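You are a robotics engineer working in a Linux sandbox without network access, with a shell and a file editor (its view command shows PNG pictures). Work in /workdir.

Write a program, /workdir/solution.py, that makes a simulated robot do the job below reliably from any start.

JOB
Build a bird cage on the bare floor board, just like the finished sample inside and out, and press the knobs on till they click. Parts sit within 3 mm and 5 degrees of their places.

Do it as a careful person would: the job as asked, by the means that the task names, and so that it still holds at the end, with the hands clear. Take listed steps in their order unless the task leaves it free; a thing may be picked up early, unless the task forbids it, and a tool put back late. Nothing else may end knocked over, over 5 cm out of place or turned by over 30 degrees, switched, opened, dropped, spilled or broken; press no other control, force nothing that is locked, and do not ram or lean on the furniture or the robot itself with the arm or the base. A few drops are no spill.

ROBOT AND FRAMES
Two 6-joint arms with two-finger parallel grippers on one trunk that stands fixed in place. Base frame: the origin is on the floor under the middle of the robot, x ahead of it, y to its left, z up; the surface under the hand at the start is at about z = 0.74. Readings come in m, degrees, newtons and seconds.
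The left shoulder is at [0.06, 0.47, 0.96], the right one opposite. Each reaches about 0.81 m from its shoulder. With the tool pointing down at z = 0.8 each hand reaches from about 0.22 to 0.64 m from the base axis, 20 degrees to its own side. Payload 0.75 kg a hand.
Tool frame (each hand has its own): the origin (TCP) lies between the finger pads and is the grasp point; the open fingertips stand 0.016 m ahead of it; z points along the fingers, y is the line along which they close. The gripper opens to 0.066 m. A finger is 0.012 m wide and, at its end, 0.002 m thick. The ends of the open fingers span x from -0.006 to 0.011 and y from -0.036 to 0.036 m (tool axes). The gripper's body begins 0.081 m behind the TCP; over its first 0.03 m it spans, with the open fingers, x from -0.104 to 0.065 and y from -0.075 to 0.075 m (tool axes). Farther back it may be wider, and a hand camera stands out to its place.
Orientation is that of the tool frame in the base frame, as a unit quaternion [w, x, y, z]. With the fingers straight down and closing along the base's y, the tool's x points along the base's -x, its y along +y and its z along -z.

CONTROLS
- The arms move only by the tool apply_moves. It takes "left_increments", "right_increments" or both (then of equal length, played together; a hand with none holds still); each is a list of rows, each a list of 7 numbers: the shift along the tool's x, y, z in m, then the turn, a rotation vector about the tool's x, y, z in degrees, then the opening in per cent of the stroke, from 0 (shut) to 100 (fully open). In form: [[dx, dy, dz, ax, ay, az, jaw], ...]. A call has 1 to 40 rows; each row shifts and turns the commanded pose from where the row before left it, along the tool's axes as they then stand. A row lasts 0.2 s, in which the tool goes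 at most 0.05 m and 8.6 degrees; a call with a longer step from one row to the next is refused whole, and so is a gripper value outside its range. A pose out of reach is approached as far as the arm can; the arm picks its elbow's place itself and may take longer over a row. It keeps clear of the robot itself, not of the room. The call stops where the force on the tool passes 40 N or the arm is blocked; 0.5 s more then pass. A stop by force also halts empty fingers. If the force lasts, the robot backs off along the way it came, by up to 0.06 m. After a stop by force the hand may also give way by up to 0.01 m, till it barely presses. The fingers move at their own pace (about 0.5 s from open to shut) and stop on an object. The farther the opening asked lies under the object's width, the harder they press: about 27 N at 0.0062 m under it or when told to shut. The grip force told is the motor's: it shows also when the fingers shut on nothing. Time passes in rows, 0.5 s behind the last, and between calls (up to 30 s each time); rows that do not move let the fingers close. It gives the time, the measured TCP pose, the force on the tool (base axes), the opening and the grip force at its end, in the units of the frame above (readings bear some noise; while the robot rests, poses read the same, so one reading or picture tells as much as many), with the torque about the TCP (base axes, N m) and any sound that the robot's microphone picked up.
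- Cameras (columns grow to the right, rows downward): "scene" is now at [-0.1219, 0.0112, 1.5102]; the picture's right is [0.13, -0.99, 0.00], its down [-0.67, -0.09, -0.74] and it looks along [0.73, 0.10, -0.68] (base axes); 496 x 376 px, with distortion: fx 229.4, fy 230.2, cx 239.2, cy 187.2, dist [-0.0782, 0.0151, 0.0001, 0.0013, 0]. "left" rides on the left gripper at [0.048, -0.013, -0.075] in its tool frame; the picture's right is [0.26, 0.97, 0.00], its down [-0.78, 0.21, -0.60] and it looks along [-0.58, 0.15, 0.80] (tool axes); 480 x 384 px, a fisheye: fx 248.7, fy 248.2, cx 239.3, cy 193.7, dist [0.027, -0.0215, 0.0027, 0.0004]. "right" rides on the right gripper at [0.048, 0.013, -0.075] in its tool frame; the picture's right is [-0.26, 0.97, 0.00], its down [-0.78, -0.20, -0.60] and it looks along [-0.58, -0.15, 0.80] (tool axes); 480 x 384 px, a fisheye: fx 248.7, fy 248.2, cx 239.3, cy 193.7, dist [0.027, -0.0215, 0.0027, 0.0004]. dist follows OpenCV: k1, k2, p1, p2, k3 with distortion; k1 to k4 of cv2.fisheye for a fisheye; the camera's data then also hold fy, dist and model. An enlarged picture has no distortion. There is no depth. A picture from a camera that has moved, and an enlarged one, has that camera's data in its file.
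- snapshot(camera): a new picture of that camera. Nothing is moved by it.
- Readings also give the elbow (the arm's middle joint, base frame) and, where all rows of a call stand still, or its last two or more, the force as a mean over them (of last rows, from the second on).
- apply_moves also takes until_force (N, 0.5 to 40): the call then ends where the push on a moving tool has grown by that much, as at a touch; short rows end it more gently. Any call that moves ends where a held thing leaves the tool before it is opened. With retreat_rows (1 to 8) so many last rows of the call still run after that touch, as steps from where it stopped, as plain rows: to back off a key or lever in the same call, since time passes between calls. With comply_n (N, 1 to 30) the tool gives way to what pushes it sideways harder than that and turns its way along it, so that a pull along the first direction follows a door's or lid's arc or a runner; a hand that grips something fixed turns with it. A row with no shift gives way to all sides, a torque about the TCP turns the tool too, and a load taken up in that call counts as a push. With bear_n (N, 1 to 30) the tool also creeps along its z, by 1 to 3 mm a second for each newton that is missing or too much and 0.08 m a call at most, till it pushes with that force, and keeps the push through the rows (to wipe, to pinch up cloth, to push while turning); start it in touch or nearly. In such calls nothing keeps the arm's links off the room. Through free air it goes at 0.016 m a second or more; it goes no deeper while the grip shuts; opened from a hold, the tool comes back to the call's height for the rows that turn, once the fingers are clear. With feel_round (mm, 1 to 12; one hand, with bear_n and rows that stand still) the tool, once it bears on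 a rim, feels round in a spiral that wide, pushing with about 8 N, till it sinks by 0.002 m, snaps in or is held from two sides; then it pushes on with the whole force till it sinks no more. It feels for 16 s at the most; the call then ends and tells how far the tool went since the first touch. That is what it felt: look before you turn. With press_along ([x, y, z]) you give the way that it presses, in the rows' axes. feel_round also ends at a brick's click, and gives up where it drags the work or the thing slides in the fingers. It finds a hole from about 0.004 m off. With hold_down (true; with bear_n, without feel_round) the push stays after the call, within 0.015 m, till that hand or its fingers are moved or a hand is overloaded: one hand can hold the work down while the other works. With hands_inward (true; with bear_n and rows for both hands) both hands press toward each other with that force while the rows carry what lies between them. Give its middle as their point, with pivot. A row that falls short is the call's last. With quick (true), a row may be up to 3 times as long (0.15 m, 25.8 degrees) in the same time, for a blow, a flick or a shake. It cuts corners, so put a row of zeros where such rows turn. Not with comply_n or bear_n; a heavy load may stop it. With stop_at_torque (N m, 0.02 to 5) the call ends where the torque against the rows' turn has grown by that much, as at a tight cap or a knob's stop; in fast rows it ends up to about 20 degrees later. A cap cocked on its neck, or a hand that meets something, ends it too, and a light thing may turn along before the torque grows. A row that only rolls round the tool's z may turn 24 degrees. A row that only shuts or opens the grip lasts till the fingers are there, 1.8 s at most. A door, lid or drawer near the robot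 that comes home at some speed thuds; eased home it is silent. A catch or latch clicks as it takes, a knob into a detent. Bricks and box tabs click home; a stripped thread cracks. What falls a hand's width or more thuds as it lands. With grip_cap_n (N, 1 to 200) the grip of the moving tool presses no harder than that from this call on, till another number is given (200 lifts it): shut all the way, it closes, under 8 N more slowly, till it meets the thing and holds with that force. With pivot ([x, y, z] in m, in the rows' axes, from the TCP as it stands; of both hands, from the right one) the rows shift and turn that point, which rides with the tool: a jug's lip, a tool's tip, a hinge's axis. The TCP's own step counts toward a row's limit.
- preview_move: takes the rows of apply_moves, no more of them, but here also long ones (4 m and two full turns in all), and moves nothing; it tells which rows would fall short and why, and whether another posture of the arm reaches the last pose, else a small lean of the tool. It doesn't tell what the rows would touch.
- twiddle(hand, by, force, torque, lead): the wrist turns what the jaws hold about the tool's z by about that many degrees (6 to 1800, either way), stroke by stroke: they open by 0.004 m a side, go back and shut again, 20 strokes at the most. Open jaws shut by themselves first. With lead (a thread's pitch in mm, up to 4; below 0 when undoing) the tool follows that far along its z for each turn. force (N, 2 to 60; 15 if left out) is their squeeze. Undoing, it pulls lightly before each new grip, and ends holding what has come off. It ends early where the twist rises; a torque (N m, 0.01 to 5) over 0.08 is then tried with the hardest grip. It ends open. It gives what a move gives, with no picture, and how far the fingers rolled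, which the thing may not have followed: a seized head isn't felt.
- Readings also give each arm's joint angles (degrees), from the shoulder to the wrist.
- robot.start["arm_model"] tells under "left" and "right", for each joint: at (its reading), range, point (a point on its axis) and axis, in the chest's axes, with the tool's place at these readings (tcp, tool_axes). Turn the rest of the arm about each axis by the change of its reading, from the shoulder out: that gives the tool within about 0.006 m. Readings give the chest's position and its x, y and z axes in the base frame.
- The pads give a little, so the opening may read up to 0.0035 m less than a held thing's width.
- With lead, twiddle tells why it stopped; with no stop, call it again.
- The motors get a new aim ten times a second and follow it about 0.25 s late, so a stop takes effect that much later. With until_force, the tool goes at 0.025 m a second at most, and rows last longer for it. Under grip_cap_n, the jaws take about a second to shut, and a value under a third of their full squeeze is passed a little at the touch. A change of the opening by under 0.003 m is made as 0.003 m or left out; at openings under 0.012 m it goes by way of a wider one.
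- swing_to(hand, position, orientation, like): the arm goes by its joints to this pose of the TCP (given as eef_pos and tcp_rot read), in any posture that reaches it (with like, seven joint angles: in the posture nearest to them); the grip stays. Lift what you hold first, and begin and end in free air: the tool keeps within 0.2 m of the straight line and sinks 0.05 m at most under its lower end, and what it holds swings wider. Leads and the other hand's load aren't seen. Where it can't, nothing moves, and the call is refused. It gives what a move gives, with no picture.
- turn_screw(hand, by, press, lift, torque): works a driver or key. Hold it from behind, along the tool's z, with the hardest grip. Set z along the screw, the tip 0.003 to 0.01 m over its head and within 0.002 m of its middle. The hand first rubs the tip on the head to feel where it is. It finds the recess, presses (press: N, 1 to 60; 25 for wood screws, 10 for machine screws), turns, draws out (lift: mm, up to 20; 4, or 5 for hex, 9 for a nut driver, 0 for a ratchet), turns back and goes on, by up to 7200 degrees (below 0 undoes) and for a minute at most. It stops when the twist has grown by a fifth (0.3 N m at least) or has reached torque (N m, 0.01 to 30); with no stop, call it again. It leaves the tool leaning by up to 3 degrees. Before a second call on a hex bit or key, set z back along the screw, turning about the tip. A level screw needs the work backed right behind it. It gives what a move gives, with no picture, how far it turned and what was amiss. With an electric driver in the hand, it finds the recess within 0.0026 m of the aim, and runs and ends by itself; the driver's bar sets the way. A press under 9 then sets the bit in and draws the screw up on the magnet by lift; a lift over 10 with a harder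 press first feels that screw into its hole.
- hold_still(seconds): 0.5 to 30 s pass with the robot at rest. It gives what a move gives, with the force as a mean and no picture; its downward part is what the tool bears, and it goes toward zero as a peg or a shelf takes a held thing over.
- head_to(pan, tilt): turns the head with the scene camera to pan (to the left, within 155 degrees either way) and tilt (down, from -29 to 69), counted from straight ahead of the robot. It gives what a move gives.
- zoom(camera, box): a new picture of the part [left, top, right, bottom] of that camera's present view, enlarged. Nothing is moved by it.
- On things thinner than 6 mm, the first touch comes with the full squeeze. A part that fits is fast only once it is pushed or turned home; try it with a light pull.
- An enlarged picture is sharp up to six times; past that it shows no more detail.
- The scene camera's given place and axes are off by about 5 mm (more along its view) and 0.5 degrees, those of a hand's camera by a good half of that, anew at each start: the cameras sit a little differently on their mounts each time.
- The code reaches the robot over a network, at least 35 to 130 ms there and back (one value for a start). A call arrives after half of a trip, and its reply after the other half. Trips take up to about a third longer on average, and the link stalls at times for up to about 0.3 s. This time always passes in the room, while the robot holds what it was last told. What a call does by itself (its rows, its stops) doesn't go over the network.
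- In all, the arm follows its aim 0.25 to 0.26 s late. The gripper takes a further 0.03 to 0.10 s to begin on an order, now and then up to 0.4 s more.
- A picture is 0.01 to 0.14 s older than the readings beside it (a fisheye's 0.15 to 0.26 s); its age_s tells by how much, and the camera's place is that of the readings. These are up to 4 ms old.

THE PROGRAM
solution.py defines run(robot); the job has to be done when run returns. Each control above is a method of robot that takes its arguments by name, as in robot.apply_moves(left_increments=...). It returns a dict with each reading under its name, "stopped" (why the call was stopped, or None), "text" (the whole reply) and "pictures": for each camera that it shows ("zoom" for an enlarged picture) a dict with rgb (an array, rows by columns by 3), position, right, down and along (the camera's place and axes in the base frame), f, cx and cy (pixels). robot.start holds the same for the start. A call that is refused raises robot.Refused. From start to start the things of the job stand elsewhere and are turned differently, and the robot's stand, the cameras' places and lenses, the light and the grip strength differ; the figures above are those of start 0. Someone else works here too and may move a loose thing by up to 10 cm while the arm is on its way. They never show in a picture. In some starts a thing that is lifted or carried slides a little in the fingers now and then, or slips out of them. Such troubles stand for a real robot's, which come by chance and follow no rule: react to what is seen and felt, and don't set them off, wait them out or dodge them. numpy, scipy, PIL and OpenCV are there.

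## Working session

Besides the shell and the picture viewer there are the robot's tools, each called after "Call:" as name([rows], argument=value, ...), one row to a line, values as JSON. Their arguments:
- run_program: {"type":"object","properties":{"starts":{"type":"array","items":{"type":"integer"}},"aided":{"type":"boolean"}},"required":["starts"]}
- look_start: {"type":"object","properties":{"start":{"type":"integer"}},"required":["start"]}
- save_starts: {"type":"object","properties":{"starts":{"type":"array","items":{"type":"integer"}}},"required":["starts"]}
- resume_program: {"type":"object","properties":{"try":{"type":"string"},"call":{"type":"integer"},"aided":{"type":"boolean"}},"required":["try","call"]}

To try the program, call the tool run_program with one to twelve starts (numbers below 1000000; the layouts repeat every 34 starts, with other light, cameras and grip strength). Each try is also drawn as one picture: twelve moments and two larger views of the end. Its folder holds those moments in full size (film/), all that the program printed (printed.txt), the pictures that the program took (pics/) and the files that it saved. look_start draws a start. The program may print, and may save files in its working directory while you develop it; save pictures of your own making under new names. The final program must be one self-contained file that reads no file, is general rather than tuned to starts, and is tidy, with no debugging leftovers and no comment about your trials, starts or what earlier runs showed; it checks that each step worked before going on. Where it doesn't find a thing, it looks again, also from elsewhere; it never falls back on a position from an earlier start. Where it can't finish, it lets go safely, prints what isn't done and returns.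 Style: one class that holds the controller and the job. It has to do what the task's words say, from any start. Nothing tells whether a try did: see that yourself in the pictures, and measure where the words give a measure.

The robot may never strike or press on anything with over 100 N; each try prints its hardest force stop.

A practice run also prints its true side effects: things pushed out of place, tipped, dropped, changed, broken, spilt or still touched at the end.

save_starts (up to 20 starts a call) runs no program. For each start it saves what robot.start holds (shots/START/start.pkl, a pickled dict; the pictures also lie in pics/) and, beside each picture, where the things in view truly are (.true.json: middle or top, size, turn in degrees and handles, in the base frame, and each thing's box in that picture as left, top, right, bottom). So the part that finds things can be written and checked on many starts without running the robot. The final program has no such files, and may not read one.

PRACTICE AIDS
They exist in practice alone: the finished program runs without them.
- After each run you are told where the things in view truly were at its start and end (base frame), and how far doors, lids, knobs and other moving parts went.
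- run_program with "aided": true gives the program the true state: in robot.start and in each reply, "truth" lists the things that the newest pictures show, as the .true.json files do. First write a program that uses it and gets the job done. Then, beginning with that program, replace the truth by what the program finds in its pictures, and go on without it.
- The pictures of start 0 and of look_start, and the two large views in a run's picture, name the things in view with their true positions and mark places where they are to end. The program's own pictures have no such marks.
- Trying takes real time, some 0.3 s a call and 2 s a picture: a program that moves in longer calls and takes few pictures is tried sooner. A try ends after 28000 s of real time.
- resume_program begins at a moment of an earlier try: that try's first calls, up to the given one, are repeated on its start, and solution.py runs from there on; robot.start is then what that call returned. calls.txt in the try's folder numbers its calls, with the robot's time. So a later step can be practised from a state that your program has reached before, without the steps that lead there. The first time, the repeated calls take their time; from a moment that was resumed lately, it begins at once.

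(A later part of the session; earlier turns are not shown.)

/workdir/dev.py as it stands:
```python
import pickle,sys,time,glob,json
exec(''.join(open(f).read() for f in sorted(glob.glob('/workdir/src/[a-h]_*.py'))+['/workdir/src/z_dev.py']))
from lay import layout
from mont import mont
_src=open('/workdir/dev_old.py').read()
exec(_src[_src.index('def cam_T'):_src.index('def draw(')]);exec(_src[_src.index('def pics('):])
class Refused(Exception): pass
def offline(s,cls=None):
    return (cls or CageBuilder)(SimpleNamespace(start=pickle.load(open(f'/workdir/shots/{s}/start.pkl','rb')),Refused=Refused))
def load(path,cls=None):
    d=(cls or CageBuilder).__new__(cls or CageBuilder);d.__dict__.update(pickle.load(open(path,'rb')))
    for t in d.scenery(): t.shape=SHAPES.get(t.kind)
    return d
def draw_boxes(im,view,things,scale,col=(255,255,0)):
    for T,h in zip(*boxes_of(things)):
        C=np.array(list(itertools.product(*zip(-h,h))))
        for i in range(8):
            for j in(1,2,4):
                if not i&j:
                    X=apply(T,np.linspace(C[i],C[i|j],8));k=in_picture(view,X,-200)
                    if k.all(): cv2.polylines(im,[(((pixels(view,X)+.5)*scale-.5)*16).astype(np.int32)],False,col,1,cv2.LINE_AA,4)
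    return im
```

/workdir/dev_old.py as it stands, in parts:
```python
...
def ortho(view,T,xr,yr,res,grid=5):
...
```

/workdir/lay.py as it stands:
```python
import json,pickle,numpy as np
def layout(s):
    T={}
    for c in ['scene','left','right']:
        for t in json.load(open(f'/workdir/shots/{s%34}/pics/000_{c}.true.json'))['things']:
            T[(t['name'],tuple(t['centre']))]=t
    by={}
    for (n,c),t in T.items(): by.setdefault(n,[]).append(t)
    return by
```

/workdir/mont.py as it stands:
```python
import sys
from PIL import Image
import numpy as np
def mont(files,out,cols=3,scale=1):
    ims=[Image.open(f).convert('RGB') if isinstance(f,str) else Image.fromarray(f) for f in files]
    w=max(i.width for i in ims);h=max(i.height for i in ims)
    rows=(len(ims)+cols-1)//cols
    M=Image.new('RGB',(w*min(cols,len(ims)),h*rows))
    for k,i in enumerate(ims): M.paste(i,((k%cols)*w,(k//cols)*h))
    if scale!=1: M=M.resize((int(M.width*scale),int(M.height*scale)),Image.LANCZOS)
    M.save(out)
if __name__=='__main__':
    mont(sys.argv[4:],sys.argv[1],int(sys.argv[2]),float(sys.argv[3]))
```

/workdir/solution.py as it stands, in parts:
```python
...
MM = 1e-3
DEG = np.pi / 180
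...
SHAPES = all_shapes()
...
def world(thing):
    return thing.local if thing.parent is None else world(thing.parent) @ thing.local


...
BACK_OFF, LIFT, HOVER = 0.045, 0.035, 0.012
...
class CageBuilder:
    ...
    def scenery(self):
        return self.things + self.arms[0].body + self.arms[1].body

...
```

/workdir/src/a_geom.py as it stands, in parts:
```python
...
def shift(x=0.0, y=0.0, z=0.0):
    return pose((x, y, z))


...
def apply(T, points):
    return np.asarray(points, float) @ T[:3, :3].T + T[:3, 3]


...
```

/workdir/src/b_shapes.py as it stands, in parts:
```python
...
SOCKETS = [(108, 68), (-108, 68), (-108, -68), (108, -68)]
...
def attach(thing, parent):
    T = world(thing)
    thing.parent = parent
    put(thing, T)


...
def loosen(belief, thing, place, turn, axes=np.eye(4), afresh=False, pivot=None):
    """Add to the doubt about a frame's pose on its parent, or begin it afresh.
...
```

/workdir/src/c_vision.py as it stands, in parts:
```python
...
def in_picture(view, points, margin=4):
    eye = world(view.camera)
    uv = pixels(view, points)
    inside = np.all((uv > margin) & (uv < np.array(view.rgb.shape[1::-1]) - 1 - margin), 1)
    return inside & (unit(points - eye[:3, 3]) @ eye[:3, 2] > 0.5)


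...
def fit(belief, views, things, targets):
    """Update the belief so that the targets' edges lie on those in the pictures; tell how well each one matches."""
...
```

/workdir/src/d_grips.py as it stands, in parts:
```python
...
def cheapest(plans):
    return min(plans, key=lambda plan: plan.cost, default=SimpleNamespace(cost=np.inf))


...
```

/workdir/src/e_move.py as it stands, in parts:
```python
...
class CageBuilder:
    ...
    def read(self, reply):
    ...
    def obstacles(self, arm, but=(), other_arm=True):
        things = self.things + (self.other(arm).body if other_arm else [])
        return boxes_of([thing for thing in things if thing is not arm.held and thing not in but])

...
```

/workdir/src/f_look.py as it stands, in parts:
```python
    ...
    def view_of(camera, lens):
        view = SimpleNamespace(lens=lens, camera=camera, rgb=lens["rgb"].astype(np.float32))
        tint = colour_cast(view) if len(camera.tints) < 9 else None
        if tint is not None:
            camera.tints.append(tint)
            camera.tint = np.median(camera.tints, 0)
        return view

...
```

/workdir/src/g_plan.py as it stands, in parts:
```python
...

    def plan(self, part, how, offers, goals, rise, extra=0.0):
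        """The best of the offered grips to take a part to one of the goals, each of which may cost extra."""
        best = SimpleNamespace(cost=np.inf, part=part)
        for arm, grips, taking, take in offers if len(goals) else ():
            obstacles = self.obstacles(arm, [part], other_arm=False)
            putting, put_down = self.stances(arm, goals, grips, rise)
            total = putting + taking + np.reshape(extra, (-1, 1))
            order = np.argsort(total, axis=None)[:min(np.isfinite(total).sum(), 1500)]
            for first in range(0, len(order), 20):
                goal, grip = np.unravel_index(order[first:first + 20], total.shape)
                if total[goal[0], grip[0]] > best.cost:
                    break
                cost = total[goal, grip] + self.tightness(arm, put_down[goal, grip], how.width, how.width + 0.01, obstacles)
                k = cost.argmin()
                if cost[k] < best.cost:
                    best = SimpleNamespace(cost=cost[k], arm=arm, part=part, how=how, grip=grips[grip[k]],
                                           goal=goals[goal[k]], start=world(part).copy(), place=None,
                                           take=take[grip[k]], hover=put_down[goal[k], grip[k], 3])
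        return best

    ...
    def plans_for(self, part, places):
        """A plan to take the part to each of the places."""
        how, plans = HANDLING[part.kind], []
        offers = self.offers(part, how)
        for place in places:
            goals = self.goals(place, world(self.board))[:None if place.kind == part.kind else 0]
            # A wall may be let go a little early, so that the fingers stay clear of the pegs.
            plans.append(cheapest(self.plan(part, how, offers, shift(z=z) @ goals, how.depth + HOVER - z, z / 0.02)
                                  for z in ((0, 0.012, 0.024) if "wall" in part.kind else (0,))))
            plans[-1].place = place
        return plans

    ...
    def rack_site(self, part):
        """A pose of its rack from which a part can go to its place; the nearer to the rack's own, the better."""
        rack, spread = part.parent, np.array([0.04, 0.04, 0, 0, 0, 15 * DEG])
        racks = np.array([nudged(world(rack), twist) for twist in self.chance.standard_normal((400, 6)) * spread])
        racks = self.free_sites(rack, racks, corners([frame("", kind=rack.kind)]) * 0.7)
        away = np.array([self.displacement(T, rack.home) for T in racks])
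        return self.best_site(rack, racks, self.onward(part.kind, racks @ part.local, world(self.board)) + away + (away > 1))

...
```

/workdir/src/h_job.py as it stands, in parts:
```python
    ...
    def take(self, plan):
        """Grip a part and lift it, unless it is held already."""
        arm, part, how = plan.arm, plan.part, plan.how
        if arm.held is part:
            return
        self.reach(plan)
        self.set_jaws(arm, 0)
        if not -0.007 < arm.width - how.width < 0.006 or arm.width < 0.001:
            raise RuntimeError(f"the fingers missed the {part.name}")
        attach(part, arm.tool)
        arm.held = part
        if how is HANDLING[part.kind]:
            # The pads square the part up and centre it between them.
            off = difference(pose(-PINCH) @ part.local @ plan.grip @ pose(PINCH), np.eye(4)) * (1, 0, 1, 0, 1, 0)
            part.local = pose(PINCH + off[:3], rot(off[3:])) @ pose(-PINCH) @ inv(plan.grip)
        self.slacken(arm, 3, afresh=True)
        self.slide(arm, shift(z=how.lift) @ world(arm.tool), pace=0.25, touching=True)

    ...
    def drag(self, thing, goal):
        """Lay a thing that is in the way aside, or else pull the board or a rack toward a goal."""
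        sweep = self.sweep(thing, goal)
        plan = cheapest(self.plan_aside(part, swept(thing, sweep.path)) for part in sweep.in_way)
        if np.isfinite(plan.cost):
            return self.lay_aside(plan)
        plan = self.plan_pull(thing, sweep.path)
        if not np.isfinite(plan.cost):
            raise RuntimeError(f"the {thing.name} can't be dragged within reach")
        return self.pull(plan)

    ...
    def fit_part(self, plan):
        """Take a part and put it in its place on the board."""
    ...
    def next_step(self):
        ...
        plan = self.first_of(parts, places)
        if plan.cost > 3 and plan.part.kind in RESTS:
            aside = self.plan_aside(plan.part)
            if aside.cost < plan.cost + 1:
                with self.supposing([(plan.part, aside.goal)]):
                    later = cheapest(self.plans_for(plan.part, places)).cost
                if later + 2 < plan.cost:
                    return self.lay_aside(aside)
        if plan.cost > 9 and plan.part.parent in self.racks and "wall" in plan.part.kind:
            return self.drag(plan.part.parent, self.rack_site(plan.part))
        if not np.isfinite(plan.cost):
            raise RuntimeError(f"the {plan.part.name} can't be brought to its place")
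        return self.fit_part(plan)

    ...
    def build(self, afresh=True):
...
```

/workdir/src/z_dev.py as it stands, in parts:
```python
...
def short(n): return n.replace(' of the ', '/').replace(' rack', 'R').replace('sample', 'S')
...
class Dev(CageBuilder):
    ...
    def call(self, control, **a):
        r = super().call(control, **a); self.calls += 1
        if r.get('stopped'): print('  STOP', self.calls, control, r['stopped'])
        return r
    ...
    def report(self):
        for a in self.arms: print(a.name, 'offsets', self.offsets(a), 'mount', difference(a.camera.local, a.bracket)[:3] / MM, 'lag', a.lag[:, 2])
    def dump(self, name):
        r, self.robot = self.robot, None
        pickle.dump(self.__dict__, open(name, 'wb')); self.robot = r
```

```bash
cd /workdir && python3 - <<'E'
p='src/h_job.py';s=open(p).read()
old=s[s.index("        if plan.cost > 9 and"):s.index("        if not np.isfinite(plan.cost):\n            raise RuntimeError(f\"the {plan.part.name} can't be brought")]
new='''        if plan.cost > 6 and not held:
            # A part that one arm has placed may be moved on by the other one.
            relay = cheapest(self.plans_for(place.part, [plan.place])[0] for place in self.places
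                             if place.part and place.kind == plan.place.kind and place.kind != "knob"
                             and self.plans_for(plan.part, [place], place.part)[0].cost + 3 < plan.cost)
            if relay.cost + 3 < plan.cost:
                return self.fit_part(relay)
        if plan.cost > 9 and plan.part.parent in self.racks and "wall" in plan.part.kind:
            return self.drag(plan.part.parent, self.rack_site(plan.part))
'''
s=s.replace(old,new)
s=s.replace("""        attach(part, arm.tool)
        arm.held = part
""","""        attach(part, arm.tool)
        arm.held = part
        for place in self.places:
            place.part = None if place.part is part else place.part
""")
s=s.replace("self.plans_for(plan.part, [place], place.part)[0].cost","self.plans_for(plan.part, [place])[0].cost")
open(p,'w').write(s)
p='src/g_plan.py';s=open(p).read()
s=s.replace("def plan(self, part, how, offers, goals, rise, extra=0.0):","def plan(self, part, how, offers, goals, rise, extra=0.0, but=None):")
s=s.replace("obstacles = self.obstacles(arm, [part], other_arm=False)\n            putting","obstacles = self.obstacles(arm, [part, but], other_arm=False)\n            putting")
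s=s.replace("how.depth + HOVER - z, z / 0.02)","how.depth + HOVER - z, z / 0.02, place.part)")
open(p,'w').write(s)
E
(time python3 t_sim.py > sim_out.txt) 2> sim_time.txt &
sleep 570; cat sim_out.txt
```

```text
 0 15 (0.36,0.08,75) 34s sim 707s > knob2L3.6 PULL-boardL0.0 > knob1L3.4 cupL3.6 post2L1.0 perch1R0.3 post4R0.2 post5R0.1 post3R0.7 short2L0.0 short1L0.6 door3L0.6 long4L0.8 roofR0.5 knob2L2.4 knob1L2.4 knob3L2.4 > knob4R3.1 knob4R2.6 | 
 1 15 (0.38,0.08,165) 37s sim 712s > cupL1.2 > knob4L2.3 PULL-boardR3.1 PULL-boardL0.0 cupL1.9 post2R0.4 noview post4R0.3 perch1R0.4 post3R0.8 post5R0.3 short1L0.1 long4L0.5 door3L0.1 short2L2.8 roofR0.5 knob3R2.5 knob4L2.5 knob1L2.6 knob2R3.1 | 
 2 14 (0.44,-0.08,-90) 31s sim 758s > cupR0.7 > knob3L3.8 PULL-boardR2.1 cupR1.2 post2R0.6 post4R0.3 post3R0.1 perch1R0.1 post5R0.1 short2L1.1 door3L1.8 short2R1.7 short1L1.1 PULL-wallL0.1 long4L5.1 roofR1.3 knob3L2.7 knob1L2.8 > knob4L4.1 knob4L2.5 | the knob 2 can't be brought to its place
 3 15 (0.38,0.12,-0) 42s sim 735s > knob2L2.5 > knob3L2.9 PULL-boardL0.4 > knob4L4.9 cupR4.7 post2L0.5 post5R0.5 perch1L0.4 post3R0.2 post4R0.9 post4R0.6 short2L0.1 long4L0.1 door3L0.3 short1L0.5 roofR1.1 knob3L2.5 knob2L2.7 knob4L2.7 knob1L3.8 | the right arm finds no free way
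 4 15 (0.42,0.07,0) 32s sim 726s PULL-boardL6.2 > knob3L1.9 cupR3.2 post2L0.4 post3R0.5 post4R0.6 perch1R0.4 post5R0.1 short2L0.1 door3L1.8 short1L2.2 PULL-wallL0.0 long4L0.5 PULL-wallL0.0 roofR1.0 knob1L2.4 knob3L2.5 knob2L2.8 > knob4L3.9 knob4L3.1 | 
 5 15 (0.36,-0.02,-105) 39s sim 757s > knob1L2.3 > knob3R2.6 PULL-boardR0.1 > knob2L2.2 cupR1.2 post2R0.3 post4R0.2 post5R0.0 perch1R0.2 post3R0.2 door3L0.2 short1L0.1 long4L2.4 short2L5.3 short2L3.7 roofR0.1 knob1L2.4 knob3R2.4 knob2L2.5 > knob4R7.7 knob4R2.4 | the left arm finds no free way
 6 15 (0.40,0.02,75) 38s sim 832s > cupR1.6 > knob3L2.4 > knob1R2.4 PULL-boardL14.7 PULL-boardL5.2 cupR2.7 post2R0.6 post4R0.2 post3R0.2 perch1R0.1 post5R0.8 short2L0.1 long4L0.7 short1L2.4 door3L2.5 roofR0.5 knob1R2.4 knob3L2.5 knob2R4.4 > knob4L3.0 knob4L2.5 | 
 7 15 (0.42,0.10,-0) 26s sim 753s > cupL1.3 > knob2R4.3 PULL-boardL1.7 cupL1.3 post2L0.4 post5R0.5 perch1R0.5 post4R0.2 post3L1.1 short2L0.1 long4L0.1 door3L0.7 short1L1.7 roofR1.3 knob2R2.4 knob4R2.5 > knob1L5.8 knob1L2.5 > knob3L4.0 knob3L2.5 | 
 8 15 (0.36,0.03,75) 35s sim 743s > knob3L2.1 > knob1L2.6 PULL-boardR6.5 PULL-boardL0.4 cupR2.5 post2R0.5 post4R0.2 perch1R0.1 post5R0.1 post3R0.4 short1L0.0 long4L0.1 door3L1.6 short2L2.4 roofR0.2 knob3L2.4 knob1L2.5 knob4R2.7 knob2R2.8 | 
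 9 1 (0.44,0.03,15) 32s sim 90s > knob3L1.8 PULL-boardL2.4 cupR3.7 post2L2.4 post2L0.6 post2L0.6 post2L0.6 | the left arm finds no free way
10 15 (0.44,0.08,90) 37s sim 759s > knob3R2.4 PULL-boardL11.8 PULL-boardL3.2 cupR4.2 post2L3.5 post2L0.7 post3R0.3 perch1R0.8 post5R0.2 post5L0.2 post4R0.1 short1L0.1 door3L1.5 short2L3.7 PULL-wallL0.0 long4L0.6 roofR1.3 knob2R2.5 knob3R2.5 knob4L2.5 knob1L3.2 | the left arm finds no free way
11 15 (0.36,0.05,75) 37s sim 733s > cupL0.7 > knob3R3.8 > knob2R4.2 PULL-boardL0.4 cupL1.2 post2R0.1 perch1R0.1 post4R0.3 post3R0.5 post5R1.2 short2L0.0 long4L0.1 door3L0.9 short1L1.3 roofR0.4 knob2R2.4 knob1L2.5 knob4L2.5 knob3R2.5 | 
12 15 (0.40,-0.03,-105) 35s sim 764s > knob4R2.6 PULL-boardL9.0 PULL-boardR0.2 cupR1.3 post2R0.4 post4R0.2 perch1R0.7 post5R0.1 post3R0.2 short2L0.2 door3L0.5 short1L5.4 PULL-wallL0.0 long4L4.5 roofR0.3 knob4R2.6 knob1L2.9 knob2L3.7 > knob3L2.6 knob3L2.4 | 
13 1 (0.38,0.07,90) 33s sim 159s > knob3L2.7 > knob2R2.7 PULL-boardL2.3 cupR3.6 post2L2.8 post2L0.6 post2L0.6 post2L0.6 | the left arm finds no free way
14 15 (0.36,-0.00,75) 34s sim 738s > knob4L2.6 PULL-boardL2.0 > knob3L2.8 > cupL4.3 cupL2.0 post2R0.4 post4R0.2 perch1R0.1 post5R0.1 post3R0.2 short2L0.1 long4L0.2 door3L2.0 short1L3.2 roofR0.1 knob2L2.4 knob4L2.5 knob3L2.5 knob1L3.3 | 
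15 15 (0.40,0.02,75) 34s sim 751s > cupL1.4 > knob1L2.7 PULL-boardL2.4 > knob4L4.9 cupL1.2 post2R0.3 post4R0.2 perch1R0.1 post3R0.1 post5R0.9 short2L0.1 long4L0.4 short1L2.4 door3L2.5 roofR0.3 knob1L2.5 knob4L2.6 knob2L3.1 > knob3L3.5 knob3L2.7 | 
16 8 (0.38,0.00,75) 29s sim 472s PULL-boardL0.7 > knob2L2.2 > knob3R2.3 > knob4L3.2 cupR2.4 post2R0.4 post4R0.2 perch1R0.1 post5R0.1 post3R0.3 short2L0.1 door3L2.4 short1L3.7 short1L3.1 short1L3.1 short1L3.1 | the left arm can't move straight there
17 15 (0.40,0.05,75) 36s sim 779s > cupL1.3 > knob2R2.7 PULL-boardL0.5 > knob3R6.0 cupL1.3 post2R0.8 perch1R0.2 post4R0.2 post3R0.1 post5R1.8 short2L0.1 long4L0.3 short1L1.6 door3L2.2 roofR0.4 knob1L2.4 knob3R2.5 knob2R2.5 knob4R3.1 | 
18 15 (0.40,-0.00,75) 34s sim 727s > knob2R2.5 PULL-boardL4.4 PULL-boardL0.2 cupR2.7 post2R0.7 post4R0.1 perch1R0.1 post5R0.1 post3R0.4 short2L0.3 long4L0.3 door3L3.4 short1L4.0 roofR0.2 knob2R2.5 knob4L2.6 knob3L2.6 knob1L2.6 | 
19 15 (0.36,0.05,75) 41s sim 789s > cupL1.3 > knob4L2.2 > knob3L2.4 > knob1L2.7 PULL-boardL2.8 cupL1.2 post2R0.3 post4R0.2 perch1R0.1 post3R0.8 post5R0.1 short1L0.0 long4L0.1 door3L1.0 short2L1.5 roofR0.4 knob4L2.4 knob3L2.4 knob1L2.6 knob2R2.7 | 
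20 15 (0.42,-0.05,180) 45s sim 841s > cupL0.9 > knob4L2.7 > knob2L3.6 PULL-boardR10.7 PULL-boardR2.2 cupL2.1 post2R0.2 post3R0.1 post4R0.8 post5R0.1 perch1R1.1 short2L0.4 door3L1.1 short1L5.4 short1L4.0 short1L4.0 short1L4.0 > knob3L2.6 PULL-wallL0.0 PULL-wallL0.0 long4R7.2 PULL-wallL0.0 roofR0.1 knob4L2.5 knob2L2.6 knob1L2.7 knob3L4.0 | the left arm finds no free way
21 15 (0.38,0.07,165) 32s sim 745s > knob2L2.2 > knob1R2.4 PULL-boardL0.4 > knob3R1.9 cupR2.3 post2R0.8 post2R0.4 post3R0.4 post5R0.2 perch1R5.3 post5L0.1 post4R0.1 short2L0.1 long4L0.5 door3L0.1 short1L2.8 roofR0.5 knob2L2.4 knob1R2.6 knob3R2.6 knob4R4.6 | the right arm finds no free way
22 15 (0.40,0.05,75) 37s sim 790s > cupL1.4 > knob1L2.5 > knob2L3.1 PULL-boardL3.3 > knob3L5.2 cupL1.2 post2R2.9 post2R0.4 post3R0.6 perch1R1.1 post4R0.2 post5R1.8 short1L0.1 short2L1.7 door3L2.2 PULL-wallL0.0 long4L0.3 roofR1.0 knob2L2.5 knob1L2.6 knob3L2.6 knob4R3.1 | the right arm finds no free way
23 15 (0.40,0.03,75) 30s sim 729s > cupL1.3 > knob2L2.9 > knob4L2.9 PULL-boardL0.6 > knob3L3.3 cupL1.2 post2R0.3 post4R0.2 noview perch1R0.1 post3R0.1 post5R0.9 short2L0.1 long4L0.9 short1L2.4 door3L2.5 roofR0.4 knob4L2.5 knob3L2.6 knob2L2.9 > knob1L3.9 knob1L2.8 | 
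24 1 (0.38,0.07,90) 30s sim 164s > cupL1.0 > knob3L2.9 > knob1L3.5 PULL-boardL1.4 cupL1.2 post2L1.4 post2L0.4 post2L0.4 post2L0.4 | the left arm finds no free way
25 4 (0.44,0.13,-90) 13s sim 252s > cupL1.3 > knob1L3.2 PULL-boardL7.3 > knob3L3.4 cupL1.3 post2L1.4 post5R0.6 post4R0.2 | the perch 1 of the post rack can't be brought to its place
26 15 (0.40,0.05,75) 28s sim 843s > cupL1.2 > knob4L2.5 > knob3L2.9 PULL-boardR8.4 PULL-boardL4.2 cupL1.2 post2R0.8 perch1R0.2 post4R0.2 post3R0.1 post5R1.8 short2L0.1 short1L1.7 door3L2.2 PULL-wallL0.0 long4L0.8 roofR0.4 knob4L2.5 knob3L2.5 > knob1L3.7 knob1L2.5 > knob2L7.7 knob2L3.7 | 
27 15 (0.38,0.02,165) 25s sim 685s PULL-boardR1.8 cupR1.9 post2R0.4 post4R0.2 perch1R0.1 post5R0.1 post3R0.2 short2L0.1 door3L0.2 long4L1.2 short1L4.8 roofR0.4 knob4R2.6 knob2L3.2 > knob1L2.0 knob1L2.4 > knob3L3.3 knob3L2.6 | 
28 9 (0.50,-0.00,-30) 71s sim 935s > knob3R3.4 PULL-boardL6.7 cupR3.7 post5R0.3 post4R1.3 post2R0.3 perch1R0.3 post3R0.1 short1L0.9 door3L1.9 long4L3.1 PULL-wallL2.3 PULL-wallL2.3 PULL-wallL2.3 PULL-wallL2.3 PULL-wallL2.3 PULL-wallL2.2 PULL-wallL2.3 PULL-wallL2.3 PULL-wallL2.3 PULL-wallL2.2 PULL-wallL2.2 PULL-wallL2.2 PULL-wallL2.3 PULL-wallL2.3 PULL-wallL2.3 PULL-wallL2.3 PULL-wallL2.2 PULL-wallL2.3 PULL-wallL2.3 PULL-wallL2.2 PULL-wallL2.2 PULL-wallL2.3 PULL-wallL2.3 PULL-wallL2.3 PULL-wallL2.3 PULL-wallL2.3 PULL-wallL2.3 PULL-wallL2.3 PULL-wallL2.3 PULL-wallL2.4 PULL-wallL2.4 PULL-wallL2.4 PULL-wallL2.3 PULL-wallL2.3 PULL-wallL2.3 PULL-wallL2.3 PULL-wallL2.3 PULL-wallL2.3 PULL-wallL2.3 PULL-wallL2.3 PULL-wallL2.3 PULL-wallL2.2 PULL-wallL2.3 PULL-wallL2.3 PULL-wallL2.3 PULL-wallL2.3 PULL-wallL2.3 PULL-wallL2.3 PULL-wallL2.3 | 
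29 15 (0.48,0.00,120) 24s sim 824s > cupR1.7 > knob3R3.2 PULL-boardL1.9 > knob1L2.8 cupR2.7 post2R0.4 perch1R0.2 post4R0.3 post5R1.2 post3R0.2 short2L0.8 door3L1.4 short2R2.3 short1L0.8 PULL-wallL0.1 long4L1.7 roofR0.7 knob3R2.4 knob1L2.5 knob4R2.6 knob2L2.6 | 
30 15 (0.44,-0.00,135) 22s sim 686s > knob1L2.2 PULL-boardR1.6 cupR2.2 post2R0.4 post5R0.2 post3R0.4 perch1R0.1 noview post4R0.1 short1L0.3 door3L0.4 long4L0.6 short1R0.4 short2L0.4 roofR0.3 knob1L2.6 knob4R2.8 knob3R3.2 knob2L3.5 | 
31 15 (0.38,0.05,-15) 27s sim 647s PULL-boardL0.5 cupL2.2 post2R0.3 perch1R0.1 post4R0.2 post5R0.8 post3R0.2 short2L0.1 long4L0.1 door3L0.6 short1L3.7 roofR0.3 knob4R2.4 knob1L2.5 knob3R3.2 > knob2R3.5 knob2R2.6 | 
32 15 (0.38,-0.03,-90) 29s sim 771s > cupR1.0 > knob1L2.9 PULL-boardR0.4 cupR1.3 post2R0.4 post4R0.3 post5R0.0 noview perch1R0.2 post3R0.2 short1L0.2 door3L0.4 long4L1.6 short1R4.3 short2L0.2 roofR0.1 knob1L2.5 knob2L3.5 > knob3L3.5 knob3L2.5 > knob4L5.4 knob4L3.7 | 
```

```bash
cd /workdir
cat > mk.sh <<'E'
#!/bin/bash
# mk.sh [checkpoint] [steps] : dev build
cd /workdir; cat src/[a-h]_*.py src/z_dev.py > solution.py
python3 - "$@" <<'P' >> solution.py
import sys,base64,zlib
a=sys.argv[1:]+['','']
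print('CK=%r'%(base64.b64encode(zlib.compress(open(a[0],'rb').read())).decode() if a[0] not in('','-') else None))
print('STEPS=%s'%(a[1] or 999))
P
cat src/run_dev.py >> solution.py; python3 -m py_compile solution.py
E
cat > src/run_dev.py <<'E'
def run(robot):
    if CK:
        d = Dev.__new__(Dev); d.__dict__.update(pickle.loads(zlib.decompress(base64.b64decode(CK)))); d.robot = robot
        for t in d.kit + d.places + d.scenery(): t.shape = SHAPES.get(t.kind)
        d.read(robot.start)
    else: d = Dev(robot)
    d.steps = STEPS
    try: d.build(not CK)
    except KeyboardInterrupt: pass
    d.dump('end.pkl'); d.report()
E
python3 - <<'E'
p='src/z_dev.py';s=open(p).read()
s=s.replace('''        r, self.robot = self.robot, None
        pickle.dump(self.__dict__, open(name, 'wb')); self.robot = r
''','''        r, self.robot = self.robot, None
        for c in [self.head] + [a.camera for a in self.arms]: c.lens = dict(c.lens, rgb=np.zeros_like(c.lens['rgb']))
        pickle.dump(self.__dict__, open(name, 'wb')); self.robot = r
    fails = 0
    def review(self):
        self.dump(f'ck{self.calls:03d}.pkl'); self.steps -= 1
        if self.steps < 0: raise KeyboardInterrupt
        super().review()
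    def recover(self, *a, **k):
        self.fails += 1; self.dump(f'fail{self.calls:03d}.pkl')
        if self.fails > MAXFAIL: raise KeyboardInterrupt
        super().recover(*a, **k)
    def say(self, what, plan):
        g = world(plan.part) @ plan.grip
        print(f'== @{self.calls} t={self.now:.0f} {what} {short(plan.part.name)} {plan.arm.name} cost {plan.cost:.1f} tilt {np.arccos(-g[2,2])/DEG:.0f}', '' if what == 'pull' else f'to {plan.goal[:3,3]/MM}')
    def fit_part(self, plan): self.say('fit', plan); super().fit_part(plan)
    def lay_aside(self, plan): self.say('aside', plan); super().lay_aside(plan)
    def pull(self, plan): self.say('pull', plan); super().pull(plan)
    def set_jaws(self, arm, width, *a, **k):
        r = super().set_jaws(arm, width, *a, **k)
        if width == 0 or abs(arm.width - width) > .003: print(f'   jaws @{self.calls} {width/MM:.0f} -> {arm.width/MM:.1f}')
        return r
MAXFAIL = 2
''')
s=s.replace("self.calls += 1\n","self.calls += 1; self.now = r.get('time_s', 0) or getattr(self, 'now', 0)\n        for l in r['text'].splitlines():\n            if 'sound' in l or 'heard' in l or 'left the' in l: print('  TEXT', self.calls, l)\n")
s=s.replace("        if r.get('stopped'): print('  STOP', self.calls, control, r['stopped'])","        if r.get('stopped'): print('  STOP', self.calls, control, r['stopped'])")
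open(p,'w').write(s)
E
./mk.sh - 9; tail -2 sim_out.txt | cut -c1-300
```

```text
32 15 (0.38,-0.03,-90) 29s sim 771s > cupR1.0 > knob1L2.9 PULL-boardR0.4 cupR1.3 post2R0.4 post4R0.3 post5R0.0 noview perch1R0.2 post3R0.2 short1L0.2 door3L0.4 long4L1.6 short1R4.3 short2L0.2 roofR0.1 knob1L2.5 knob2L3.5 > knob3L3.5 knob3L2.5 > knob4L5.4 knob4L3.7 | 
33 15 (0.36,0.05,75) 27s sim 730s > knob4L2.5 PULL-boardL1.5 > knob3L2.9 cupR2.7 post2R0.4 post3R0.1 perch1R0.1 post4R0.9 post5R0.2 long4L0.2 short2L0.1 door3L1.0 short1L1.5 roofR0.5 knob3L2.4 knob2L2.6 knob4L2.6 knob1L3.7 | 
```

Call:
run_program(starts=[0,1])

```text
start 0: the program ran to its end; ended at 298 s after 153 calls; force stops 0; side effects: cage cup is still touched; cage cup does not stay where it was left; picture: runs/015_start0/film.png
truly, at the start (base frame, m): cage floor board middle [0.523, 0.126, 0.75], turned 91.0 degrees; cage post middle [0.352, -0.177, 0.84], turned -89.0 degrees; cage post middle [0.353, -0.227, 0.84], turned -89.0 degrees; cage post middle [0.354, -0.277, 0.84], turned -89.0 degrees; cage post middle [0.355, -0.327, 0.84], turned -89.0 degrees; short cage wall middle [0.458, 0.393, 0.822], turned -68.0 degrees; short cage wall middle [0.523, 0.42, 0.822], turned -68.0 degrees; cage door wall middle [0.587, 0.446, 0.822], turned -68.0 degrees; long cage wall middle [0.652, 0.472, 0.822], turned -68.0 degrees; bird perch middle [0.351, -0.127, 0.788], turned -89.0 degrees; seed cup middle [0.439, -0.093, 0.756], turned -95.0 degrees; cage roof middle [0.523, -0.326, 0.76], turned 77.0 degrees; corner knob middle [0.281, 0.193, 0.75], turned -108.0 degrees; corner knob middle [0.262, -0.024, 0.75], turned -94.0 degrees; corner knob middle [0.373, 0.426, 0.75],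 turned 6.0 degrees; corner knob middle [0.289, -0.181, 0.75], turned -85.0 degrees
truly, at the end (base frame, m): cage floor board middle [0.412, 0.072, 0.75], turned 91.0 degrees; cage post middle [0.352, -0.177, 0.84], turned -89.0 degrees; cage post middle [0.353, -0.227, 0.84], turned -89.0 degrees; cage post middle [0.354, -0.277, 0.84], turned -89.0 degrees; cage post middle [0.355, -0.327, 0.84], turned -89.0 degrees; short cage wall middle [0.458, 0.393, 0.822], turned -68.0 degrees; short cage wall middle [0.523, 0.42, 0.822], turned -68.0 degrees; cage door wall middle [0.587, 0.446, 0.822], turned -68.0 degrees; long cage wall middle [0.652, 0.472, 0.822], turned -68.0 degrees; bird perch middle [0.351, -0.127, 0.788], turned -89.0 degrees; seed cup middle [0.401, 0.125, 0.778], turned -36.0 degrees; cage roof middle [0.523, -0.326, 0.76], turned 77.0 degrees; corner knob middle [0.33, 0.32, 0.75], turned 106.0 degrees; corner knob middle [0.316, -0.469, 0.75], turned -56.0 degrees; corner knob middle [0.373, 0.426, 0.75], turned 6.0 degrees; corner knob middle [0.289, -0.181, 0.75], turned -85.0 degrees
ved [ 0.01  0.05 -0.  ] [0.   0.   0.01] 0.0s
   jaws @50 38 -> 28.1
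  [34@55] match scene+left ok board:0.86/424 all 0.85 strain 0.9 moved [-0.39 -0.01  0.  ] [-0.   -0.   -0.21] 0.1s
== @58 t=124 pull board left cost 0.0 tilt 0 
  [35@62] match scene+left ok board:0.86/442 all 0.84 strain 0.6 moved [-0.01  0.    0.  ] [-0.    0.   -0.02] 0.1s
   jaws @64 38 -> 26.1
  [36@69] match scene+left ok board:0.87/440 all 0.86 strain 1.2 moved [-1.66 -1.57  0.  ] [ 0.    0.   -0.29] 0.1s
== @72 t=140 aside knob 2 left cost 2.4 tilt 0 to [318.04 321.47 750.5 ]
  [37@76] best_of scene+left knob 2 n=8 worth 0.80 at [282.56 199.01 750.5 ] 0.4s
   jaws @78 0 -> 28.5
  [38@85] best_of scene+left knob 2 n=8 worth 0.70 at [330.48 326.17 750.5 ] 0.4s
== @88 t=163 aside knob 3 right cost 3.5 tilt 0 to [ 309.01 -471.3   750.5 ]
  [39@94] best_of scene+right knob 3 n=8 worth 0.85 at [264.41 -18.76 750.5 ] 0.4s
   jaws @96 0 -> 29.3
  [40@104] best_of scene+right knob 3 n=8 worth 0.82 at [ 320.5  -463.95  750.5 ] 0.4s
== @107 t=206 fit cup left cost 3.7 tilt 45 to [403.57 130.21 748.  ]
  [41@112] match scene+left ok cup:0.65/387 all 0.64 strain 1.6 moved [-0.03 -0.21  0.  ] [ 0.   -0.   -0.42] 0.1s
   jaws @117 0 -> 37.4
  [42@123] match left+right BAD cup:0.18/462 board:0.50/343 all 0.31 strain 2.3 moved [0. 0. 0.] [0. 0. 0.] 0.1s
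  [43@123] match left+right BAD cup:0.21/425 board:0.55/327 all 0.36 strain 3.4 moved [0. 0. 0.] [0. 0. 0.] 0.1s
the cup isn't seen in the fingers
== @127 t=254 aside cup left cost 1.3 tilt 45 to [616.24 272.72 740.  ]
  [44@132] match left ok cup:0.79/278 all 0.77 strain 0.5 moved [1.17 1.06 0.  ] [ 0.    0.   -0.43] 0.1s
== @135 t=267 fit cup left cost 2.0 tilt 15 to [403.44 130.11 748.  ]
  [45@139] match scene+left ok cup:0.70/425 all 0.69 strain 0.7 moved [-0.69 -0.21  0.  ] [ 0.    0.   -0.18] 0.1s
   jaws @142 0 -> 37.1
  [46@148] match scene+left+right ok cup:0.43/656 board:0.68/564 all 0.55 strain 2.6 moved [0.08 0.18 0.44] [ 0.14  0.32 -0.04] 0.2s
  [47@152] match scene+left+right BAD cup:0.41/718 board:0.69/540 all 0.53 strain 2.4 moved [0. 0. 0.] [0. 0. 0.] 0.2s
  [48@152] match scene+left+right BAD cup:0.41/715 board:0.68/545 all 0.53 strain 1.6 moved [0. 0. 0.] [0. 0. 0.] 0.2s
the cup isn't seen in the fingers
left offsets [ 0.01 -0.16 -0.1   1.13  1.34 -3.6 ] mount [ 0.29 -1.28  4.69] lag [1.02 0.96 0.98 0.47 0.56 0.49]
right offsets [ 0.41 -0.37  0.42 -0.67 -2.26  5.67] mount [ 1.54  2.64 -5.65] lag [1.15 0.99 0.6  0.92 1.14 0.91]

start 1: the program ran to its end; ended at 288 s after 142 calls; force stops 0; side effects: none; picture: runs/015_start1/film.png
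truly, at the start (base frame, m): cage floor board middle [0.508, -0.021, 0.75], turned -100.0 degrees; cage post middle [0.332, -0.259, 0.84], turned -88.0 degrees; cage post middle [0.334, -0.309, 0.84], turned -88.0 degrees; cage post middle [0.335, -0.359, 0.84], turned -88.0 degrees; cage post middle [0.337, -0.409, 0.84], turned -88.0 degrees; short cage wall middle [0.297, 0.321, 0.822], turned -85.0 degrees; short cage wall middle [0.367, 0.327, 0.822], turned -85.0 degrees; cage door wall middle [0.437, 0.332, 0.822], turned -85.0 degrees; long cage wall middle [0.506, 0.338, 0.822], turned -85.0 degrees; bird perch middle [0.33, -0.209, 0.788], turned -88.0 degrees; seed cup middle [0.311, -0.033, 0.756], turned 176.0 degrees; cage roof middle [0.562, -0.377, 0.76], turned 87.0 degrees; corner knob middle [0.47, 0.188, 0.75], turned 84.0 degrees; corner knob middle [0.298, -0.124, 0.75], turned 135.0 degrees; corner knob middle [0.416, -0.202, 0.75], turned 96.0 degrees; corner knob middle [0.289, 0.088, 0.75], turned -138.0 degrees
truly, at the end (base frame, m): cage floor board middle [0.409, 0.027, 0.75], turned -17.0 degrees; cage post middle [0.332, -0.259, 0.84], turned -88.0 degrees; cage post middle [0.334, -0.309, 0.84], turned -88.0 degrees; cage post middle [0.335, -0.359, 0.84], turned -88.0 degrees; cage post middle [0.337, -0.409, 0.84], turned -88.0 degrees; short cage wall middle [0.297, 0.321, 0.822], turned -85.0 degrees; short cage wall middle [0.367, 0.327, 0.822], turned -85.0 degrees; cage door wall middle [0.437, 0.332, 0.822], turned -85.0 degrees; long cage wall middle [0.506, 0.338, 0.822], turned -85.0 degrees; bird perch middle [0.33, -0.209, 0.788], turned -88.0 degrees; seed cup middle [0.634, 0.445, 0.756], turned -128.0 degrees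; cage roof middle [0.562, -0.377, 0.76], turned 87.0 degrees; corner knob middle [0.47, 0.188, 0.75], turned 84.0 degrees; corner knob middle [0.298, -0.124, 0.75], turned 135.0 degrees; corner knob middle [0.416, -0.202, 0.75], turned 96.0 degrees; corner knob middle [0.33, 0.545, 0.75], turned 104.0 degrees
.83/104 perch 1/S:0.71/31 all 0.70 strain 3.2 moved [ 0.    0.01 -0.  ] [ 0.   -0.   -0.01] 0.3s
== @43 t=69 aside cup left cost 1.3 tilt 15 to [631.86 442.99 740.  ]
  [31@47] match scene+left ok cup:0.75/343 all 0.73 strain 0.5 moved [ 0.08 -0.49  0.  ] [ 0.   0.  -0.3] 0.1s
   jaws @49 0 -> 37.2
  [32@56] match scene+left ok cup:0.71/360 all 0.69 strain 1.0 moved [-0.46 -0.07  0.  ] [-0.   -0.   -0.14] 0.1s
== @59 t=111 aside knob 2 left cost 2.3 tilt 0 to [314.15 537.56 750.5 ]
  [33@63] best_of scene+left knob 2 n=8 worth 0.94 at [283.37  88.21 750.5 ] 0.4s
   jaws @66 0 -> 19.8
  [34@74] best_of scene+left knob 2 n=8 worth 0.86 at [327.11 545.91 750.5 ] 0.4s
== @77 t=144 pull board right cost 10.4 tilt 15 
  [35@81] match scene ok board:0.90/257 all 0.88 strain 0.1 moved [-0.02 -0.01  0.  ] [-0.   -0.    0.03] 0.0s
   jaws @84 38 -> 24.4
  [36@88] match scene ok board:0.89/283 all 0.87 strain 2.9 moved [4.58 2.12 0.  ] [ 0.    0.   -8.12] 0.0s
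== @91 t=175 pull board right cost 10.6 tilt 30 
  [37@94] match scene ok board:0.94/254 all 0.91 strain 0.1 moved [-0.04  0.03  0.  ] [ 0.    0.   -0.03] 0.0s
   jaws @97 38 -> 23.8
  [38@103] match scene+right BAD board:0.07/485 all 0.07 strain 0.6 moved [0. 0. 0.] [0. 0. 0.] 0.1s
the board isn't where it was
  [39@108] best_of scene board n=4 worth 0.79 at [518.79  -1.81 750.  ] 0.1s
  [40@109] match scene ok board:0.89/327 all 0.87 strain 0.4 moved [-2.66 -1.51  0.  ] [-0.  -0.  -0.3] 0.0s
== @109 t=208 pull board right cost 6.7 tilt 30 
  [41@112] match scene ok board:0.91/244 all 0.89 strain 0.2 moved [-0.05  0.17  0.  ] [0.   0.   0.06] 0.0s
   jaws @117 38 -> 23.6
  [42@123] match scene+right BAD board:0.03/512 all 0.03 strain 0.4 moved [0. 0. 0.] [0. 0. 0.] 0.1s
the board isn't where it was
  [43@128] best_of scene board n=4 worth 0.87 at [456.61  18.13 750.  ] 0.1s
  [44@129] match scene ok board:0.91/340 all 0.89 strain 0.4 moved [-2.9 -1.5  0. ] [ 0.  -0.   0.1] 0.1s
== @129 t=249 pull board left cost 2.2 tilt 30 
  [45@133] match scene+left ok board:0.87/614 all 0.86 strain 1.0 moved [-0.   -0.09  0.  ] [-0.   -0.   -0.03] 0.1s
   jaws @136 38 -> 25.2
  [46@142] match scene+left BAD board:0.22/548 all 0.22 strain 1.0 moved [0. 0. 0.] [0. 0. 0.] 0.1s
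the board isn't where it was
left offsets [ 0.67  0.05 -0.04 -3.59 -0.63  0.77] mount [-1.24 -1.37 -0.59] lag [0.89 0.98 0.96 0.79 0.7  1.26]
right offsets [ 0.12 -0.27  0.62  0.3  -1.3   1.5 ] mount [2.17 0.85 1.11] lag [0.99 0.97 1.03 0.83 1.12 0.78]
```

```bash
cd /workdir; for s in 0 1; do ls -lt --time-style=full-iso runs/015_start$s/*.pkl | sed -n '1p;$p' | awk '{print $7,$9}'; done; grep -v "match\|best_of" runs/015_start0/printed.txt | head -8; grep -A3 "pull" runs/015_start0/printed.txt | cut -c1-150; cd runs/015_start0; python3 ../../mont.py ../../m.png 1 0.8 v042.jpg v047.jpg
```

```text
23:45:47.305662209 runs/015_start0/end.pkl
23:40:37.645501199 runs/015_start0/ck004.pkl
23:45:15.846999570 runs/015_start1/end.pkl
23:40:38.183741675 runs/015_start1/ck004.pkl
== @45 t=88 pull board left cost 0.0 tilt 0 
   jaws @50 38 -> 28.1
== @58 t=124 pull board left cost 0.0 tilt 0 
   jaws @64 38 -> 26.1
== @72 t=140 aside knob 2 left cost 2.4 tilt 0 to [318.04 321.47 750.5 ]
   jaws @78 0 -> 28.5
== @88 t=163 aside knob 3 right cost 3.5 tilt 0 to [ 309.01 -471.3   750.5 ]
   jaws @96 0 -> 29.3
== @45 t=88 pull board left cost 0.0 tilt 0 
  [33@48] match scene ok board:0.86/245 all 0.84 strain 0.1 moved [ 0.01  0.05 -0.  ] [0.   0.   0.01] 0.0s
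   jaws @50 38 -> 28.1
  [34@55] match scene+left ok board:0.86/424 all 0.85 strain 0.9 moved [-0.39 -0.01  0.  ] [-0.   -0.   -0.21] 0.1s
== @58 t=124 pull board left cost 0.0 tilt 0 
  [35@62] match scene+left ok board:0.86/442 all 0.84 strain 0.6 moved [-0.01  0.    0.  ] [-0.    0.   -0.02] 0.1s
   jaws @64 38 -> 26.1
  [36@69] match scene+left ok board:0.87/440 all 0.86 strain 1.2 moved [-1.66 -1.57  0.  ] [ 0.    0.   -0.29] 0.1s
```

View /workdir/m.png

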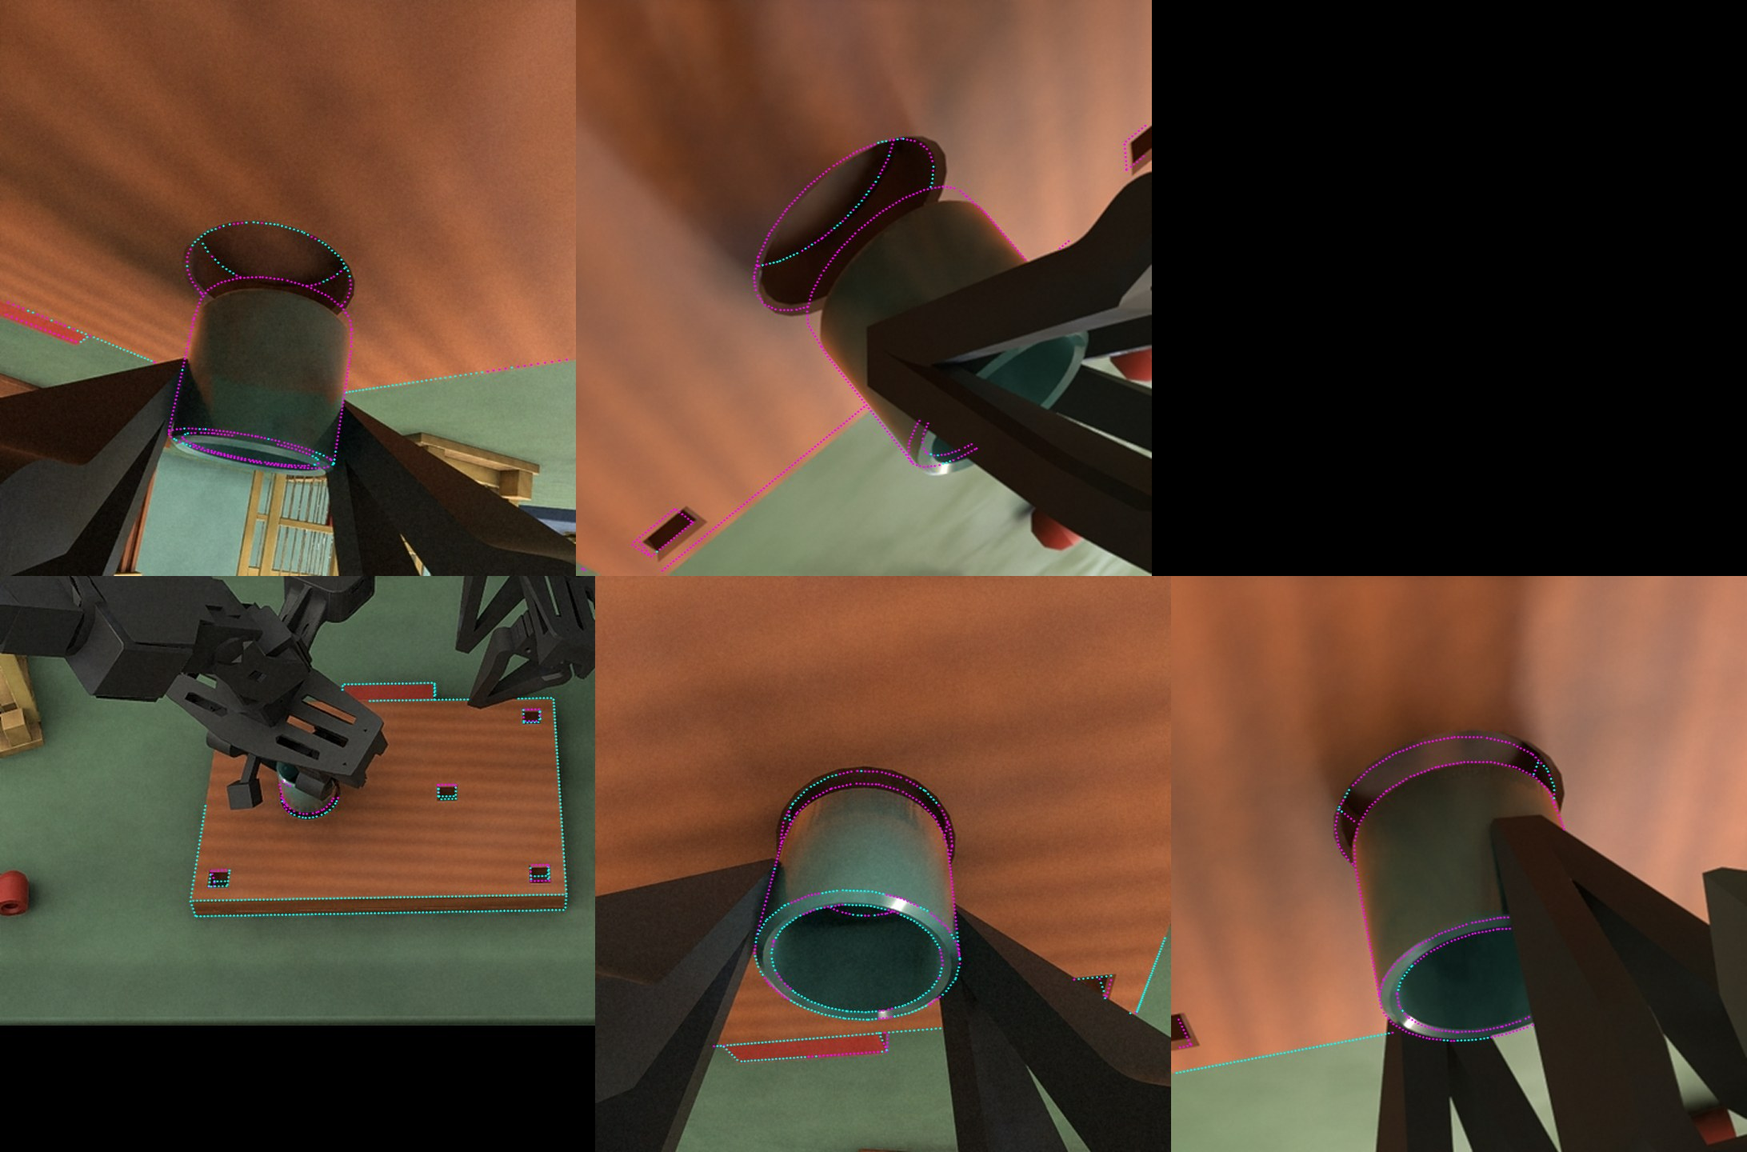

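```bash
cd /workdir && ls runs/015_start0/*.pkl runs/015_start0/pics/*.png | tail -28 | xargs -n1 basename | tr '\n' ' '; cat runs/015_start0/pics/$(ls runs/015_start0/pics | grep json | tail -1); cat >> dev.py <<'E'
def saved(run,k):
    "k-th picture from the end of a run, as lens"
    f=sorted(glob.glob(f'/workdir/runs/{run}/pics/*.png'))[k] if isinstance(k,int) else glob.glob(f'/workdir/runs/{run}/pics/{k}*.png')[0]
    l=json.load(open(f[:-3]+'json'));l['rgb']=cv2.imread(f)[...,::-1].copy();return l
E
grep -n "def ortho" -A9 dev_old.py | head -3
```

```text
105_zoom.png 106_zoom.png 113_zoom.png 114_zoom.png 125_zoom.png 126_zoom.png 127_zoom.png 128_zoom.png 129_zoom.png 134_zoom.png 135_zoom.png 146_zoom.png 147_zoom.png 150_zoom.png 151_zoom.png 152_zoom.png 157_zoom.png 158_zoom.png 159_zoom.png 160_zoom.png 164_zoom.png 165_zoom.png 173_zoom.png 174_zoom.png 175_zoom.png 177_zoom.png 178_zoom.png 179_zoom.png {"position": [0.4305, -0.08, 0.9175], "right": [-0.9871, -0.0457, 0.1538], "down": [0.1269, 0.3633, 0.923], "along": [-0.098, 0.9306, -0.3529], "f": 1142.5, "cx": 223.6, "cy": 556.9, "age_s": 0.254}43:def ortho(view,T,xr,yr,res,grid=5):
44-    "picture of the plane z=0 of T; xr,yr in mm; res px/mm"
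45-    xs=np.arange(xr[0],xr[1],1/res);ys=np.arange(yr[1],yr[0],-1/res);X,Y=np.meshgrid(xs,ys)
```

```bash
cd /workdir && cat > t_r.py <<'E'
from dev import *
run='015_start0';d=load(glob.glob(f'runs/{run}/fail12*.pkl')[0]);L,R=d.arms
vs=[d.view_of(L.camera,saved(run,'146')),d.view_of(R.camera,saved(run,'147'))]
for v in vs: print(v.lens['position'],v.lens['f'])
loosen(d.belief,d.board,(1,1,0),(0,0,.5))
r=fit(d.belief,vs,d.scenery(),[d.board]);print(r)
B=world(d.board)
ims=[ortho(vs[1],B@shift(.052),(-30,30),(-30,30),8),ortho(vs[0],B@shift(.052),(-30,30),(-30,30),8)]
for x,y in SOCKETS:
    if in_picture(vs[1],apply(B,[(x*MM,y*MM,0)]))[0]: ims.append(ortho(vs[1],B@shift(x*MM,y*MM),(-15,15),(-15,15),16,2))
mont(ims,'m.png',3,1)
E
python3 t_r.py
```

```text
[0.3235, 0.0729, 0.8159] 317.8
[0.4408, -0.13, 0.8892] 1256.6
namespace(match={'board': np.float64(0.5683890577507599)}, count={'board': np.int64(326)}, overall=np.float64(0.5565476190476191), strain=3.090588966113186)
```

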